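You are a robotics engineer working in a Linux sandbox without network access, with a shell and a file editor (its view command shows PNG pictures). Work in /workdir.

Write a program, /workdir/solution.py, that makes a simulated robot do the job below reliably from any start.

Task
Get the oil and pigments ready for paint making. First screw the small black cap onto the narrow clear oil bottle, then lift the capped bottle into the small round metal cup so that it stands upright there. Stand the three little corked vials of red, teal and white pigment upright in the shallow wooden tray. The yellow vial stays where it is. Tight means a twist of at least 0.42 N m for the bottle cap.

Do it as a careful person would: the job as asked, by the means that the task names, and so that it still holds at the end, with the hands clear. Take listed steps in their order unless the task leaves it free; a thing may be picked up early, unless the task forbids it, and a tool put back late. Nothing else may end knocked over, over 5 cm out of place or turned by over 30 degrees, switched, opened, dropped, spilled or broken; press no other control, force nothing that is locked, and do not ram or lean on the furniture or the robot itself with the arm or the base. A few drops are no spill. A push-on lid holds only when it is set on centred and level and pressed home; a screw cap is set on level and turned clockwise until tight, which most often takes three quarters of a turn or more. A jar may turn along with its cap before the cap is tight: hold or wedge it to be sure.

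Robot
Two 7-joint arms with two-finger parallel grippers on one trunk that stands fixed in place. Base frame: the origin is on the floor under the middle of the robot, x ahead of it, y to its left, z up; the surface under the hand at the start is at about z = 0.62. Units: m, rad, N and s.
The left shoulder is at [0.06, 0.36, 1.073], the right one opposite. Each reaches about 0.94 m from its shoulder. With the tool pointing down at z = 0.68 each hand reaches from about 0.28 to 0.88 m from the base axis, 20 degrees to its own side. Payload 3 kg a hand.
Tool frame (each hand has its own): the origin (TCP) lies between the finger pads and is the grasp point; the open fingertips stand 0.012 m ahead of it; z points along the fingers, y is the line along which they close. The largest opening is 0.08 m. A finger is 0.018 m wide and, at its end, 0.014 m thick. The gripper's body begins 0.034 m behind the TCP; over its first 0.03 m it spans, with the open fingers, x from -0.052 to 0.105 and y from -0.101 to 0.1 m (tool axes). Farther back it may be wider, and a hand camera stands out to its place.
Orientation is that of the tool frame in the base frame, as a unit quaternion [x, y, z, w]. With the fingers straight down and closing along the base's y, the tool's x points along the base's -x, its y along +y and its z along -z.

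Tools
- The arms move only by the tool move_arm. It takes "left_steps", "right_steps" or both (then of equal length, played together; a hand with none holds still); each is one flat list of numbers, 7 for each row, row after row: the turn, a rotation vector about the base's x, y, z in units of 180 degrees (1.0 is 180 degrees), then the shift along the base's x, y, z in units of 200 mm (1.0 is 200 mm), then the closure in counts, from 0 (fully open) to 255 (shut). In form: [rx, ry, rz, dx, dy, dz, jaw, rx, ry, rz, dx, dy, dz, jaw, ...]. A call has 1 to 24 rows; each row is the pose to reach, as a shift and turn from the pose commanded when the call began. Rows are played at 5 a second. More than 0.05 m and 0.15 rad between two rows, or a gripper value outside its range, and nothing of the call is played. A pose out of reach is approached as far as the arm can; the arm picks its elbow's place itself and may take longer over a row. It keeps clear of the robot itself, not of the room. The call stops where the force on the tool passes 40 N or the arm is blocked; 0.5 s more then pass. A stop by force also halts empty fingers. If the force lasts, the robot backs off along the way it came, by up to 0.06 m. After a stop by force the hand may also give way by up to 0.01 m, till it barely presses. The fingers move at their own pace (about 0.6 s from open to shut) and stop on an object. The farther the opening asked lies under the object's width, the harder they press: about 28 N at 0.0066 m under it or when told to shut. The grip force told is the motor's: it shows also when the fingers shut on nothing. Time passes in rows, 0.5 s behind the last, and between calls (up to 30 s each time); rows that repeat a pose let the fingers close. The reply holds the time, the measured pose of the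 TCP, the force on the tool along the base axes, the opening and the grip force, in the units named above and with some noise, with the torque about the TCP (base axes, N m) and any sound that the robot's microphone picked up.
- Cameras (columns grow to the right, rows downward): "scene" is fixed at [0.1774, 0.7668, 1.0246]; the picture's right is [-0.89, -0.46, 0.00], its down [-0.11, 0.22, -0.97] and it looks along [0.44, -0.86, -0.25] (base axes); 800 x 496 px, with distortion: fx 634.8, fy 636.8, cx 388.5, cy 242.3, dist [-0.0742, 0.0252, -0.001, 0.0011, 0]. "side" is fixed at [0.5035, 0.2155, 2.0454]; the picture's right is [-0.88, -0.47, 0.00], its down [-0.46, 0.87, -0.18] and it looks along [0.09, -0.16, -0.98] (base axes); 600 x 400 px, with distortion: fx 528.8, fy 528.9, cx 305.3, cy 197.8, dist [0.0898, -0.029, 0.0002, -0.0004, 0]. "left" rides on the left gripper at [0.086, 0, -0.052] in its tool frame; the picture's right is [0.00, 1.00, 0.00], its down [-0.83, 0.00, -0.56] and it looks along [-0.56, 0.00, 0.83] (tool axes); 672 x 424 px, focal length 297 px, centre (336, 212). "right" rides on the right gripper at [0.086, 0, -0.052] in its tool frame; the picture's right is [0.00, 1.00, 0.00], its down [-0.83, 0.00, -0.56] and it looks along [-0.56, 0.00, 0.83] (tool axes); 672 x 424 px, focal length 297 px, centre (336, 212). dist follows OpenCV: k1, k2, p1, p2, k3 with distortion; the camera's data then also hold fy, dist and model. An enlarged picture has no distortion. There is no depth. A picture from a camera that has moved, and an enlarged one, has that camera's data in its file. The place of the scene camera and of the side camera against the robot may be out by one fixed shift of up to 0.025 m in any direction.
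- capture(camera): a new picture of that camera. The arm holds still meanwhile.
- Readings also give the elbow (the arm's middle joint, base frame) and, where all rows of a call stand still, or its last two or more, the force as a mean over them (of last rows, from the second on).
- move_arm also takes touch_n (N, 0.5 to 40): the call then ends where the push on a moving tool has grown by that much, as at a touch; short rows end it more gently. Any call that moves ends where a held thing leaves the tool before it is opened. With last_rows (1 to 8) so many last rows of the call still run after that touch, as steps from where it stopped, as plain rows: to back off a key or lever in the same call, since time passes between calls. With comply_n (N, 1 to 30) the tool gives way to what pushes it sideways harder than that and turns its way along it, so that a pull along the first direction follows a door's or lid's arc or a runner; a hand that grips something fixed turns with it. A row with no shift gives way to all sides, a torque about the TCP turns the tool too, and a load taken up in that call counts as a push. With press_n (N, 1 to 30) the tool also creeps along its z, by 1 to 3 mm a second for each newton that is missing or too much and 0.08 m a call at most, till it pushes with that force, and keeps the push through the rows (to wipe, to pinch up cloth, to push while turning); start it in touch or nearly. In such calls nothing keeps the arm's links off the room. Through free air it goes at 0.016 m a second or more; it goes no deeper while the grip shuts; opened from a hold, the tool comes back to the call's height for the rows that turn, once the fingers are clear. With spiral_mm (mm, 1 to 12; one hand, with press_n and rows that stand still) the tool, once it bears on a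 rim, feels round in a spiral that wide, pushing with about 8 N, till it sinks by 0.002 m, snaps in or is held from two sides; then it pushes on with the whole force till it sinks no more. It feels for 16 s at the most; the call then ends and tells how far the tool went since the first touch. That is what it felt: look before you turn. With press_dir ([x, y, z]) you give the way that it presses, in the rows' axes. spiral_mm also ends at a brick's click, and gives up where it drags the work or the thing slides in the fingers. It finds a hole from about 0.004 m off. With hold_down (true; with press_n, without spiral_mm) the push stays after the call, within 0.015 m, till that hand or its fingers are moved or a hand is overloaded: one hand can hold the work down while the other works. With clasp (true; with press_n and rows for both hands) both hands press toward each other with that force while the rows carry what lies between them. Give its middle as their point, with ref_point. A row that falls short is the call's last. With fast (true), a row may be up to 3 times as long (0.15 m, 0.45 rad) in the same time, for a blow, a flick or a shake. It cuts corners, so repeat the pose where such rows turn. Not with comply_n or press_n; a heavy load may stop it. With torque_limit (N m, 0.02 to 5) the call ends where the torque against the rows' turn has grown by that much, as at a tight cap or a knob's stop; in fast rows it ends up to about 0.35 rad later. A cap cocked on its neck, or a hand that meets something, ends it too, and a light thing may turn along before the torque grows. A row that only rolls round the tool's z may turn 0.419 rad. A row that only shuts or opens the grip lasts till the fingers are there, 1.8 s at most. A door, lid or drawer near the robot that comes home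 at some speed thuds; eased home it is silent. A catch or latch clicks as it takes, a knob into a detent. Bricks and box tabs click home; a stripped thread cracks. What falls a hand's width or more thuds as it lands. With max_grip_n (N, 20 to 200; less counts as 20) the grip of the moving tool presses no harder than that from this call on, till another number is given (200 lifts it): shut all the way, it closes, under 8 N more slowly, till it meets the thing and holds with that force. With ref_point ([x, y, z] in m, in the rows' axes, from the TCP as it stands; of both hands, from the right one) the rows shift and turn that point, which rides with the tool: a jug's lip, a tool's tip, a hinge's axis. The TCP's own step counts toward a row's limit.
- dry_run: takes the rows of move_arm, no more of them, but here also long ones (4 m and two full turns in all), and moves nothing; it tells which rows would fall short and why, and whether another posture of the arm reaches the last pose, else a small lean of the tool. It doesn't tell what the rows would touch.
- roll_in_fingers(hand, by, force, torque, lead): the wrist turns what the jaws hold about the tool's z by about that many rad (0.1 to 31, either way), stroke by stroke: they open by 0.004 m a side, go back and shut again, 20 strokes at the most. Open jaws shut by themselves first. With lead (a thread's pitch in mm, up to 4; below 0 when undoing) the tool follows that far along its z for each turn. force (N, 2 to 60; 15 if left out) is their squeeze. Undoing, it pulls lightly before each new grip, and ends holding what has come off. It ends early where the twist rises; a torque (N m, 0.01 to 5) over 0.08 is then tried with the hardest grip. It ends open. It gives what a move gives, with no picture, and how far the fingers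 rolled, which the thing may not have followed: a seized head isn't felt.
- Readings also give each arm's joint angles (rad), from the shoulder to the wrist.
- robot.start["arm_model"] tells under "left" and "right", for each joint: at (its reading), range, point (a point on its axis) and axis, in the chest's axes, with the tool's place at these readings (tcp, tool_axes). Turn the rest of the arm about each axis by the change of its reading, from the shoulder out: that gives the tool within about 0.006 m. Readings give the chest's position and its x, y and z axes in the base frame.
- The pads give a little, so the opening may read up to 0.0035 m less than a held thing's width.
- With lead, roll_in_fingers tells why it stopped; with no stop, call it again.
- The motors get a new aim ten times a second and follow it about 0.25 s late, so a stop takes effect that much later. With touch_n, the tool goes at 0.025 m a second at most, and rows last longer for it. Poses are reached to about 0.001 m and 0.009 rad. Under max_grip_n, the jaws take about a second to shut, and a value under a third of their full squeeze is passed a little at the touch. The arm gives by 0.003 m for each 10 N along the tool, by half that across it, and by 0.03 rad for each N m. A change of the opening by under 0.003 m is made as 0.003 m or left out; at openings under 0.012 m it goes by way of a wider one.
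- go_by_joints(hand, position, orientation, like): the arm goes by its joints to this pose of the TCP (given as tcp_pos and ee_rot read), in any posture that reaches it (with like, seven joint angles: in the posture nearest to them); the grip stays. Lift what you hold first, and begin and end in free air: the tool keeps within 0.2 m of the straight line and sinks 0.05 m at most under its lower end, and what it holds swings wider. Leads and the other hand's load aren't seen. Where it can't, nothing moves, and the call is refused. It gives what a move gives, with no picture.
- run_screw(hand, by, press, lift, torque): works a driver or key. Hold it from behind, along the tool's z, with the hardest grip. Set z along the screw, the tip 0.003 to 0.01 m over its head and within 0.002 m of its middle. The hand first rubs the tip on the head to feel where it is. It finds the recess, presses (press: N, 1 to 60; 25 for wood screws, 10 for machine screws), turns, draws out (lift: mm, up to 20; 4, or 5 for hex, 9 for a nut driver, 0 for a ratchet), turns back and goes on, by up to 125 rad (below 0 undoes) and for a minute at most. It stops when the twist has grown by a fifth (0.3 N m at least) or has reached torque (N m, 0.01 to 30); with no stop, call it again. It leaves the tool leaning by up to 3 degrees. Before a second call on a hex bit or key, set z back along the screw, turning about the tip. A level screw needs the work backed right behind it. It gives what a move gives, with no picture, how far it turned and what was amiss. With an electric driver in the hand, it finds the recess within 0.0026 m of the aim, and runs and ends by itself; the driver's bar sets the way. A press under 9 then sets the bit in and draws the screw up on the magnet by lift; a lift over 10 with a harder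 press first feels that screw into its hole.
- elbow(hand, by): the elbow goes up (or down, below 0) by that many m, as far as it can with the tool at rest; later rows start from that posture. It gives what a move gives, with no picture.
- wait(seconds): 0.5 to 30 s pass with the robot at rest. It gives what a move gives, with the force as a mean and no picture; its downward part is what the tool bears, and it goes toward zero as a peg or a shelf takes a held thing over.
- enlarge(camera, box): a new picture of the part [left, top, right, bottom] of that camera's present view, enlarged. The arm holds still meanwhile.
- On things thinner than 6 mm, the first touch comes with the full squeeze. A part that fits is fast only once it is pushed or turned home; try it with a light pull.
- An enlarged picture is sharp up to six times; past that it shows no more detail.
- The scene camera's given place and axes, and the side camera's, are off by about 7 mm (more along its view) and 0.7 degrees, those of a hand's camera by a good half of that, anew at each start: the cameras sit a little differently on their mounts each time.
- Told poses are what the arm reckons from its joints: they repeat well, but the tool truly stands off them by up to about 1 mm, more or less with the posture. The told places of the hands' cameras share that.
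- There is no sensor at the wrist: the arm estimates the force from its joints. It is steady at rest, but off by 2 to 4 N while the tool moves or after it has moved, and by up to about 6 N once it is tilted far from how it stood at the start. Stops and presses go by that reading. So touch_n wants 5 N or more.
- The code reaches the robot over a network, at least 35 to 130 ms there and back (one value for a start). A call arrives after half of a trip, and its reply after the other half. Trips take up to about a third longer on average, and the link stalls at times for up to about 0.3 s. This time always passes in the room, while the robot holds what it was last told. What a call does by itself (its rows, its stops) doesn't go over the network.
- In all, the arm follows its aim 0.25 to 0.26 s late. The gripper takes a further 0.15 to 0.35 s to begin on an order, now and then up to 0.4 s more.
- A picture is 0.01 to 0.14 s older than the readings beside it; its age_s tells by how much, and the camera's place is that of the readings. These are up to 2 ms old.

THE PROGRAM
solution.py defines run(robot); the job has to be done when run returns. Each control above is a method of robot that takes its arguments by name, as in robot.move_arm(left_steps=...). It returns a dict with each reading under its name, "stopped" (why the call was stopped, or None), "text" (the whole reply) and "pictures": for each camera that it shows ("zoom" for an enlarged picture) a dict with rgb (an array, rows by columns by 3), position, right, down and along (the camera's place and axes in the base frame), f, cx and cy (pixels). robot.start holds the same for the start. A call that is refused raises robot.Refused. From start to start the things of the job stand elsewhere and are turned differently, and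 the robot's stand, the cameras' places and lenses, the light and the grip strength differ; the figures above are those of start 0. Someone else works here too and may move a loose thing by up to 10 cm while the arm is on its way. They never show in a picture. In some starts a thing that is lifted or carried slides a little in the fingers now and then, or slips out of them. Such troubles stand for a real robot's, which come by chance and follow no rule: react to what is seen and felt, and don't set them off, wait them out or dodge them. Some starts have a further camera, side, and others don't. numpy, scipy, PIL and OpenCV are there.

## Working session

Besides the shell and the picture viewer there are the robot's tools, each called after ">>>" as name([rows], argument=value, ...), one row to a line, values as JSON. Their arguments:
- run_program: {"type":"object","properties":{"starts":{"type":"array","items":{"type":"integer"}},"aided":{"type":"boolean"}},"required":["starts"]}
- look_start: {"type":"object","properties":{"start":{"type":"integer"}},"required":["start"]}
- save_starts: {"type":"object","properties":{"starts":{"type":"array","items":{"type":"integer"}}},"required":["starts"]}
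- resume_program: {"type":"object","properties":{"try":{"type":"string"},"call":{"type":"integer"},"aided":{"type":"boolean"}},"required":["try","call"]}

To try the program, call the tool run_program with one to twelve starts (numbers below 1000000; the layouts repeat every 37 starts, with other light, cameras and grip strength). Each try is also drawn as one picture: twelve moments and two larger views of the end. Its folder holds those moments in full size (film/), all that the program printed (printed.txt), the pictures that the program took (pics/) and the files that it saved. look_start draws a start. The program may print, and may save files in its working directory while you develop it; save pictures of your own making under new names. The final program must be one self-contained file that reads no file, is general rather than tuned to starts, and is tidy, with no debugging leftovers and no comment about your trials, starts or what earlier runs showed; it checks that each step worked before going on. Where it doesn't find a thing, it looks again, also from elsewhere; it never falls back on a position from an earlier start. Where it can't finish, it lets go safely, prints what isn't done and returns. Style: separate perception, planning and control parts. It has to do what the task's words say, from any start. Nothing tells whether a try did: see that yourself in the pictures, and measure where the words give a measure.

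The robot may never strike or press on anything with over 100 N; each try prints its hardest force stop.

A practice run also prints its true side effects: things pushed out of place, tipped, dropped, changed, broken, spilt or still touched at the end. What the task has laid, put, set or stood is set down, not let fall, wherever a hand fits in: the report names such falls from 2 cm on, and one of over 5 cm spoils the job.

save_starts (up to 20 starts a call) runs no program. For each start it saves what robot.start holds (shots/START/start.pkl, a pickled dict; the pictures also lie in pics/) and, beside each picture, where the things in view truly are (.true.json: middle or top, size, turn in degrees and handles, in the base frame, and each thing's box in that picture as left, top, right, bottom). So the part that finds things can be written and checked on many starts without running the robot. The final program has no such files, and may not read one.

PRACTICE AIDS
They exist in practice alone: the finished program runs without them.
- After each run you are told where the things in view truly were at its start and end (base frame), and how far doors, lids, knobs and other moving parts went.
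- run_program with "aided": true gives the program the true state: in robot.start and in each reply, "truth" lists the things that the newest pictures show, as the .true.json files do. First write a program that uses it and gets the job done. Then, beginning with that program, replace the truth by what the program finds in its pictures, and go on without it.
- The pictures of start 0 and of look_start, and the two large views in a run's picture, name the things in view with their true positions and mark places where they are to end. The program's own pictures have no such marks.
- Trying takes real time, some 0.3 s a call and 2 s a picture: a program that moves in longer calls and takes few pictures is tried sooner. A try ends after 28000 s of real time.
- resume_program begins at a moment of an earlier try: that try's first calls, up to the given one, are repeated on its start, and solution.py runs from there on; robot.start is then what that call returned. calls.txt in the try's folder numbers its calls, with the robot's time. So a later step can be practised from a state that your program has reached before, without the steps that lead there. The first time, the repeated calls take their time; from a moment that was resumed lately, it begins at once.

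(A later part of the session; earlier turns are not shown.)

```bash
cd /workdir; cat dev/t2.py; sleep 560; cat /tmp/t2.out | cut -c1-220
```

```text
from lay import *
S=[int(a) for a in sys.argv[1:]] or range(37)
for s in S:
    st,T,B=layout(s); arms={h:Arm(st,h) for h in HANDS}; q=homes(arms); t=time.time(); o=f"{s} n{len(T)} {T['bottle'].pos[:2]} "
    sp=lambda: spaces(arms,T,B,q)
    def tr(g):
        way=plan_transit(sp()[HANDS.index(g.hand)],g.postures[-1]); return 'NOWAY' if way is None else f'w{len(way)}'
    def f(p): return 'NONE' if not p else '%s%d %.1f %s'%(p[0].hand[0],tilt_of(p[0].rot),p[1].cost,tr(p[0]))
    c=plan_capping(sp(),T['bottle'],T['cap'])
    if not c or c.cost>5:
        if c: o+='(%.1f) '%c.cost
        p=plan_work_spot(sp(),T['bottle'],T['cap']); o+='move '+f(p)
        if p: o+=f' to {p[1].foot[:2]} '; T['bottle'].pos=p[1].foot; c=plan_capping(sp(),T['bottle'],T['cap'])
    if c: o+='hold %s az%d %.1f/%.1f %s'%(c.hold.hand[0],np.degrees(np.arctan2(c.hold.rot[1,2],c.hold.rot[0,2])),c.hold.cost,c.cost,tr(c.hold))
    del T['cap']; T['bottle'].shape=CAPPED_BOTTLE
    def deliver(names,goalf):
        o=''
        while names:
            g=goalf(names); p=plan_delivery(sp(),[T[v] for v in names],g)
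            if not p: return o+' NONE'
            direct=norm(g.feet-p[1].foot).min()<1e-6; o+=' '+'stage:'*int(not direct)+f(p); n=p[0].load.held.name; T[n].pos=p[1].foot
            if direct: names.remove(n)
            if len(o)>150: break
        return o
    o+=' | cup'+deliver(['bottle'],lambda n:cup_goal(sp(),T['cup'])); T['bottle'].pos=T['cup'].pos+UP*CUP_FLOOR
    o+=' | vials'+deliver([v for v in VIALS if v in T],lambda n:tray_goal(sp(),T['tray'],[T[v] for v in n]))
    print(o,'%.0fs'%(time.time()-t),flush=True)
0 n8 [0.584 0.334] move l0 1.1 w1 to [0.58  0.204] hold l az-40 0.1/3.0 w1 | cup r15 0.7 w1 | vials r38 10.1 w2 r-38 11.0 w2 r38 10.3 w1 33s
1 n8 [0.499 0.283] move l0 3.9 w1 to [ 0.6   -0.056] hold r az89 0.1/2.4 w1 | cup r15 0.7 w1 | vials r-28 5.5 w2 r-28 4.8 w2 r15 5.4 w1 65s
2 n8 [0.417 0.33 ] move l-15 1.7 w1 to [0.41  0.214] hold r az70 1.2/5.0 w1 | cup l30 2.3 w1 | vials r0 0.9 w2 r0 1.0 w1 r0 1.3 w2 41s
3 n8 [0.381 0.236] move l15 1.9 w1 to [0.38  0.144] hold r az70 1.5/4.5 w1 | cup r30 1.8 w1 | vials r0 0.8 w1 r0 1.1 w2 r0 1.0 w1 40s
4 n8 [0.556 0.231] hold l az-20 2.4/4.6 w1 | cup r15 0.7 w1 | vials l0 0.7 w2 r0 0.7 w1 r38 6.1 w2 13s
5 n8 [0.594 0.406] move l0 1.6 w1 to [0.48  0.274] hold r az59 2.0/3.4 w1 | cup l-45 2.6 w1 | vials r15 2.2 w2 r0 2.0 w1 r15 2.5 w2 46s
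6 n8 [0.519 0.197] (7.4) move l0 0.3 w1 to [0.55  0.194] hold l az-80 0.0/1.2 w1 | cup l-48 5.7 w1 | vials r-38 6.3 w2 r0 1.0 w2 l0 0.5 w2 44s
7 n8 [0.633 0.343] move l0 1.4 w1 to [0.58  0.224] hold l az-50 0.0/0.8 w1 | cup l15 1.1 w1 | vials r15 3.0 w2 r0 1.2 w2 r0 0.9 w1 31s
8 n8 [0.578 0.501] move l0 2.1 w1 to [0.52  0.274] hold l az-50 0.0/2.4 w1 | cup l15 1.1 w1 | vials r-28 4.3 w2 l-28 5.4 w2 r15 4.8 w1 66s
9 n8 [0.562 0.415] move l0 1.5 w1 to [0.55  0.244] hold l az-70 0.0/1.4 w1 | cup l-60 7.5 w1 | vials r15 1.6 w2 r0 0.8 w2 r-38 5.7 w2 52s
10 n8 [ 0.554 -0.032] hold r az29 1.2/1.8 w1 | cup r15 1.0 w1 | vials r0 1.7 w1 r0 1.9 w1 r0 1.2 w1 10s
11 n8 [0.5   0.213] (7.8) move l0 0.4 w1 to [0.54  0.224] hold l az-50 0.0/2.2 w1 | cup l-45 2.9 w1 | vials r-38 5.4 w1 r-28 5.3 w1 r15 4.7 w1 45s
12 n8 [0.5   0.334] move l0 1.2 w1 to [0.58  0.234] hold l az-20 1.4/5.4 w1 | cup r15 0.7 w1 | vials r15 2.3 w1 r15 2.8 w1 r0 3.1 w2 34s
13 n8 [0.502 0.207] (9.0) move l0 0.4 w1 to [0.55  0.204] hold l az-40 0.3/1.7 w1 | cup r15 0.8 w1 | vials r0 1.4 w1 r0 2.2 w2 r0 2.6 w2 28s
14 n8 [0.479 0.29 ] move l0 0.6 w1 to [0.53  0.254] hold l az-40 0.5/3.7 w1 | cup r15 0.7 w1 | vials r-38 6.6 w2 r38 7.5 w2 r-15 7.9 w1 39s
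15 n8 [0.589 0.185] move l0 0.4 w1 to [0.56  0.224] hold l az-59 0.1/2.0 w1 | cup r15 0.8 w1 | vials r0 1.4 w1 r0 0.9 w2 r0 1.4 w1 29s
```

```bash
cd /workdir; pgrep -af t2.py; cat /tmp/t2.time; tail -n +17 /tmp/t2.out | cut -c1-220; grep -n "failures" parts/2_planning.py; grep -n mirror parts/2_planning.py
```

```text
16 n8 [0.582 0.271] move l0 0.3 w1 to [0.55  0.254] hold l az-40 0.3/1.0 w1 | cup l-45 3.6 w1 | vials r0 1.3 w2 r15 1.7 w2 r0 1.0 w2 27s
17 n8 [0.586 0.182] hold l az-50 0.0/0.8 w1 | cup r15 0.7 w1 | vials r-28 5.7 w1 r38 6.0 w2 r15 4.1 w1 23s
18 n8 [0.424 0.183] (9.2) move l0 0.7 w1 to [0.44  0.144] hold l az-110 0.0/6.4 w1 | cup r15 1.0 w1 | vials r0 0.8 w1 r0 1.5 w1 r0 1.0 w2 29s
19 n8 [0.518 0.048] move r0 0.4 w1 to [0.55  0.014] hold r az70 0.0/1.0 w1 | cup l15 1.0 w1 | vials r15 5.5 w1 r0 2.9 w1 r0 1.6 w2 27s
20 n8 [0.675 0.038] move l0 0.5 w1 to [ 0.66  -0.016] hold r az70 0.0/0.8 w1 | cup l15 0.8 w1 | vials r-38 5.8 w1 r15 5.8 w2 r-28 4.9 w2 46s
21 n8 [0.617 0.307] move l30 6.6 w1 to [0.38  0.194] hold r az70 1.6/5.5 w1 | cup r15 0.9 w1 | vials r0 0.6 w1 r0 1.3 w2 r0 0.7 w1 45s
22 n8 [0.431 0.181] hold r az70 1.0/2.5 w1 | cup r45 2.8 w1 | vials r0 0.7 w2 r0 1.6 w2 r0 2.0 w1 22s
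23 n8 [0.621 0.229] move r30 3.3 w2 to [0.56  0.174] hold l az-59 0.1/2.1 w1 | cup r45 2.9 w1 | vials r0 0.8 w2 l15 1.8 w2 r0 1.3 w1 41s
24 n8 [0.564 0.477] move l0 1.8 w1 to [0.55  0.274] hold l az-59 0.1/2.5 w1 | cup l-48 4.7 w1 | vials r0 0.8 w2 r0 1.3 w2 stage:r-38 5.4 w2 r0 0.8 w2 71s
25 n8 [0.47  0.226] (5.1) move l0 0.3 w1 to [0.46  0.204] hold r az49 3.0/3.9 w1 | cup r45 4.7 w1 | vials r0 0.6 w2 r0 1.3 w2 r0 1.4 w1 40s
26 n8 [0.528 0.222] move l0 0.3 w1 to [0.55  0.204] hold l az-40 0.3/1.2 w1 | cup r-48 10.4 w1 | vials r-15 4.4 w1 r0 4.2 w2 r15 4.7 w1 51s
27 n8 [0.635 0.439] move l0 1.9 w1 to [0.55  0.244] hold l az-59 0.0/1.4 w1 | cup l15 1.0 w1 | vials l-28 7.7 w2 r38 10.5 w1 l15 9.3 w2 51s
28 n8 [0.625 0.259] move r30 2.9 w2 to [0.56  0.224] hold l az-59 0.1/2.1 w1 | cup l-45 3.7 w1 | vials r15 1.7 w2 r0 2.7 w2 r0 1.7 w1 47s
29 n8 [0.676 0.281] move r45 4.8 w2 to [0.58  0.224] hold l az-59 0.0/1.6 w1 | cup r15 0.8 w1 | vials r-28 4.4 w2 r15 6.1 w2 r15 4.1 w2 90s
30 n8 [0.579 0.402] move l0 1.4 w1 to [0.49  0.274] hold r az49 1.8/4.6 w1 | cup l15 0.9 w1 | vials r-28 5.5 w2 r15 7.6 w1 l-28 6.0 w2 47s
31 n8 [0.686 0.453] move l30 3.5 w1 to [0.55  0.244] hold l az-40 0.3/1.8 w1 | cup l15 0.7 w1 | vials r15 3.2 w2 r15 2.3 w2 r-15 2.0 w1 51s
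222:        """Cost of poses that are like those of grasps that failed; three failures rule a pose out."""
223:        failures = sum((norm(pos - grasp.pos) < 0.015) & (norm(turn_between(rot, grasp.rot)) < 0.6)
225:        return np.where(failures < 3, 2 * failures, np.inf)
49:        """Balls (link, centre, radius) that cover the links; the left arm is the mirror image of the right."""
54:        mirror, knuckle = -SIDE[self.hand], wrist + 0.088 * out
55:        side = mirror * np.cross(out, along)
63:                   (6, knuckle + 0.07 * along, 0.054), (6, knuckle + 0.085 * along + 0.06 * mirror * self.tool[:, 1], 0.034)])
752:    """A pose to look from, given for the left hand in metres and degrees, and mirrored for the right."""
```

```bash
cd /workdir; sed -n 1,95p parts/1_perception.py; cat build.py; cat dev/spy.py | head -90
```

```text
# ======================================================================================
# Perception: pictures and the cameras' mounts
# ======================================================================================

NO_BALLS = np.zeros((0, 4))
NEAR_VIEW = 0.25


def sample(image, pixels):
    """The image's values at pixels of any batch shape, interpolated; zero outside the image."""
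    flat = np.ascontiguousarray(pixels, np.float32).reshape(-1, pixels.shape[-2], 2)
    return cv2.remap(image, flat, None, cv2.INTER_LINEAR).reshape(pixels.shape[:-1] + image.shape[2:])


def bench_grid(step):
    """Points that cover all of the bench's plane within the robot's sight."""
    x, y = np.meshgrid(np.arange(0.15, 1.25, step), np.arange(-0.75, 0.75, step), indexing="ij")
    return np.stack([x, y, np.full_like(x, BENCH_Z)], -1)


def box_corners(low, high):
    return np.array(np.meshgrid(*zip(low, high))).reshape(3, -1).T


class View:
    """One picture of a hand's camera, with what stood in front of it."""

    def __init__(self, hand, picture, pose, opening, other_arm, load):
        self.hand, self.pose, self.opening, self.other_arm, self.load = hand, pose, opening, other_arm, load
        red, green, blue = np.moveaxis(np.log(cv2.GaussianBlur(picture["rgb"].astype(np.float32), (0, 0), 0.6) + 8), -1, 0)
        self.colour = np.stack([(red + green + blue) / 3, red - green, green - blue], -1)
        self.focal, self.centre = picture["f"], np.array([picture["cx"], picture["cy"]]) - 0.5
        self.told_origin = np.array(picture["position"])
        self.told_axes = Rotation.from_matrix(np.stack([picture[key] for key in ("right", "down", "along")], 1)).as_matrix()
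        self.mount(np.zeros(6))
        self.clear, self.wood = self.beside_fingers(), np.zeros(3, np.float32)

    def mount(self, error):
        """Correct the camera's told place by a shift and a turn in its own axes."""
        self.origin, self.axes = self.told_origin + self.told_axes @ error[:3], self.told_axes @ turn(error[3:])

    def project(self, points):
        local = (points - self.origin) @ self.axes
        return self.centre + self.focal * local[..., :2] / np.maximum(local[..., 2:], 1e-3)

    def on_plane(self, pixels, height):
        rays = np.concatenate([(pixels - self.centre) / self.focal, np.ones_like(pixels[..., :1])], -1) @ self.axes.T
        return self.origin + rays * (height - self.origin[2]) / np.minimum(rays[..., 2:], -1e-3)

    def beside_fingers(self):
        """A mask of the pixels that the hand's own fingers leave free."""
        clear = np.pad(np.ones(np.subtract(self.colour.shape[:2], 6), np.float32), 3)
        gap, (pos, rot) = self.opening / 2, self.pose
        tip = box_corners((-0.0105, gap - 0.001, -0.011), (0.0105, gap + 0.016, 0.0135))
        root = box_corners((-0.012, gap + 0.004, -0.05), (0.012, gap + 0.031, -0.032))
        for side in (-1, 1):
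            hull = cv2.convexHull(self.project(pos + np.vstack([tip, root]) * (1, side, 1) @ rot.T).astype(np.int32))
            cv2.fillConvexPoly(clear, hull, 0.0)
        return clear

    def shows(self, points, balls=NO_BALLS):
        """Which points lie in the picture, hidden neither by the arms nor by the balls."""
        balls = np.vstack([self.other_arm, balls])
        rays, centres = points - self.origin, balls[:, :3] - self.origin
        along = unit(rays) @ centres.T
        hidden = (along > 0) & (along < norm(rays)[..., None]) & (norm(centres) ** 2 - along ** 2 < balls[:, 3] ** 2)
        return (sample(self.clear, self.project(points)) > 0.99) & ~hidden.any(-1)

    def painted(self, paint, points):
        """How much the picture looks like that paint at the points, from 0 to 1."""
        return likeness(paint, sample(self.colour, self.project(points)) - self.wood)


def wood_colour(views):
    """The usual colour of the bench's middle in these views."""
    grid = bench_grid(0.01)
    middle = grid[(np.abs(grid[..., :2] - (0.65, 0.0)) < (0.2, 0.35)).all(-1)]
    return np.median(np.vstack([sample(view.colour, view.project(middle))[view.shows(middle)] for view in views]), axis=0)


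def likeness(paint, colour):
    """How much colours look like a paint. They are logs of brightness, red/green and green/blue, less the wood's."""
    light, red, yellow = np.moveaxis(colour, -1, 0)
    plain = ramp(np.abs(red), 0.45, 0.3) * ramp(np.abs(yellow), 0.55, 0.4)
    grey = -red - yellow
    return {
        "wood": lambda: ramp(np.hypot(red, yellow), 0.14, 0.06) * ramp(light, -0.8, -0.5),
        "bench": lambda: ramp(grey, 0.22, 0.12) * ramp(grey, -0.3, -0.2) * plain * ramp(light, -1.0, -0.7),
        "red": lambda: ramp(red, 0.2, 0.4),
        "teal": lambda: ramp(-red, 0.25, 0.45),
        "yellow": lambda: ramp(yellow - red, 0.3, 0.5),
        "white": lambda: plain * ramp(grey, 0.03, 0.12) * ramp(light, -1.1, -0.8),
        "cork": lambda: plain * ramp(grey, 0.02, -0.08),
        "tray": lambda: plain * ramp(grey, -0.02, -0.1),
        "metal": lambda: plain * ramp(grey, 0.15, 0.28) * ramp(light, -1.4, -1.1),
import sys,glob
parts=sorted(glob.glob('/workdir/parts/[0-9]_*.py'))
src='\n\n'.join(open(p).read().rstrip('\n')+'\n' for p in parts)
open('/workdir/dev/sol.py','w').write(src)
if len(sys.argv)>1:
    extra='' if sys.argv[1]=='final' else '\n\n'+open(f'/workdir/dev/{sys.argv[1]}.py').read()
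    open('/workdir/solution.py','w').write(src+extra)
print(src.count('\n'),'lines')
# ---- dev: records views and calls
import pickle, time, os
LOG=dict(views=[],calls=[])
TRACE=open('trace.txt','w'); _print=print; SPY=[]
START=int(os.getcwd().split('start')[-1]) if 'start' in os.getcwd() else -1
def print(*a,file=None,**k):
    _print('#%d t%.0f'%(len(LOG['calls']),SPY[0].t if SPY else 0),*a,file=TRACE,flush=True,**k)
    if file is None: _print('#%d'%len(LOG['calls']),*a,**k)
class Spy:
    def __init__(s,r): s.r=r; s.start=r.start; s.Refused=r.Refused; s.truth=r.start.get('truth'); s.t=0; s.n=0; LOG['start']={k:v for k,v in r.start.items() if k!='pictures'}; SPY.append(s)
    def __getattr__(s,name):
        def f(**kw):
            w=time.time(); out=getattr(s.r,name)(**kw); s.n+=1; LOG.setdefault('real',[]).append(time.time()-w)
            if out.get('truth') is not None and out.get('pictures'): s.truth=out['truth']
            s.t=out.get('t',s.t)
            LOG['calls'].append((name,kw,{k:v for k,v in out.items() if k!='pictures'})); return out
        return f
_vinit=View.__init__
def vinit(self,hand,picture,*a): _vinit(self,hand,picture,*a); self.picture=picture
View.__init__=vinit
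def _state(things): return {n:(t.pos.copy(),t.rot.copy(),t.shape is CAPPED_BOTTLE) for n,t in things.items()}
_view=Worker.view
def view(self,hand,picture=None):
    v=_view(self,hand,picture); v.truth=self.robot.truth; v.index=len(LOG['views']); pic=dict(v.picture); pic['rgb']=cv2.imencode('.png',pic['rgb'])[1]
    L=v.load
    LOG['views'].append(dict(hand=hand,pic=pic,pose=self.hands.pose(hand),opening=self.hands.opening(hand),other=v.other_arm,load=L and (L.name,L.pos,L.rot),truth=v.truth,t=self.robot.t,call=self.robot.n,
        carried=self.carried(),known=_state(self.things),lost=set(self.eyes.lost)))
    return v
Worker.view=view
_update=Eyes.update
_search=Eyes.search
def update(self,views,skip,*a,f=_update):
    old=dict(self.things); lost=set(self.lost); seen=f(self,views,skip,*a); k=(views if f is _update else views[-1]).index
    if k==9 and f is _search: return seen
    LOG['views'][k].update(after=_state(self.things),seen=set(seen))
    for n in self.lost-lost: print('  v%d lost'%k,n,file=TRACE)
    for n in seen:
        t=self.things[n]
        if n in lost or norm(t.middle-old[n].middle)>0.004 or t.axis@old[n].axis<0.95: print('  v%d'%k,n,'found' if n in lost else 'moved %.1f'%(1e3*norm(t.middle-old[n].middle)),t.middle.round(3),t.axis.round(2),file=TRACE)
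    return seen
Eyes.update=update; Eyes.search=lambda self,*a: update(self,*a,f=_search)
_ml=Eyes.measure_load
def ml(self,v):
    t=_ml(self,v); d=(t.pos-v.load.pos)@v.pose[1]*1e3
    if norm(d)>1.5: print('  v%d slid'%v.index,t.name,d.round(1),'tilt %.0f'%np.degrees(norm(turn_between(t.rot,v.load.rot))),file=TRACE)
    return t
Eyes.measure_load=ml
def _trace(name):
    f=getattr(Worker,name)
    def g(self,*a,**k):
        d=[x if isinstance(x,str) else '%s %s tilt%d %s c%.1f'%(x.load and x.load.held.name,x.hand,round(np.degrees(np.arcsin(-x.rot[2,0]))),x.pos.round(3),x.cost) if isinstance(x,Grasp) else x.round(3) if isinstance(x,np.ndarray) else '' for x in a]
        print(name,*d,file=TRACE); r=f(self,*a,**k)
        if name=='lower': print('   height %.1f'%(r*1e3),file=TRACE)
        return r
    setattr(Worker,name,g)
for _n in('pick','set_down','hold_bottle','overview','stand_up','put_aside','screw_cap'): _trace(_n)
_lower=Worker.lower
def lower(self,*a): r=_lower(self,*a); print('   height %.1f'%(r*1e3),file=TRACE); return r
Worker.lower=lower
_run=run
def run(robot):
    t=time.time(); s=Spy(robot)
    try: _run(s)
    finally:
        pickle.dump(LOG,open('log.pkl','wb')); print('END views',len(LOG['views']),'sim %.0f real %.0f'%(s.t,time.time()-t))
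```

```bash
cd /workdir; while pgrep -f dev/t2.py >/dev/null; do sleep 5; done; tail -n +33 /tmp/t2.out | cut -c1-220; grep -c "NONE\|NOWAY" /tmp/t2.out
```

```text
32 n8 [0.544 0.297] move l0 0.4 w1 to [0.54  0.254] hold l az-40 0.4/4.4 w1 | cup r15 0.8 w1 | vials r-28 3.2 w2 r15 3.2 w1 stage:l-15 2.8 w2 r-28 4.0 w1 114s
33 n7 [0.524 0.239] hold l az-40 0.3/3.2 w1 | cup r30 2.4 w1 | vials r15 2.8 w1 l0 1.6 w2 r15 1.7 w1 18s
34 n8 [0.589 0.269] move l0 0.4 w1 to [0.58  0.224] hold l az-50 0.0/0.8 w1 | cup l-45 3.4 w1 | vials r0 1.0 w1 r0 0.8 w2 r0 1.0 w1 24s
35 n8 [0.68  0.326] move l45 6.9 w1 to [0.58  0.224] hold l az-50 0.0/0.8 w1 | cup r15 0.8 w1 | vials r0 0.6 w1 r0 1.2 w1 stage:r-38 9.7 w1 r15 1.7 w2 62s
36 n8 [0.631 0.437] move l0 1.8 w1 to [0.55  0.254] hold l az-40 0.3/1.0 w1 | cup r45 2.6 w1 | vials l0 0.7 w2 l0 0.6 w2 r0 1.2 w1 38s
0
```

```bash
cd /workdir; python3 build.py spy; tail -3 solution.py
```

```text
2107 lines
    try: _run(s)
    finally:
        pickle.dump(LOG,open('log.pkl','wb')); print('END views',len(LOG['views']),'sim %.0f real %.0f'%(s.t,time.time()-t))
```

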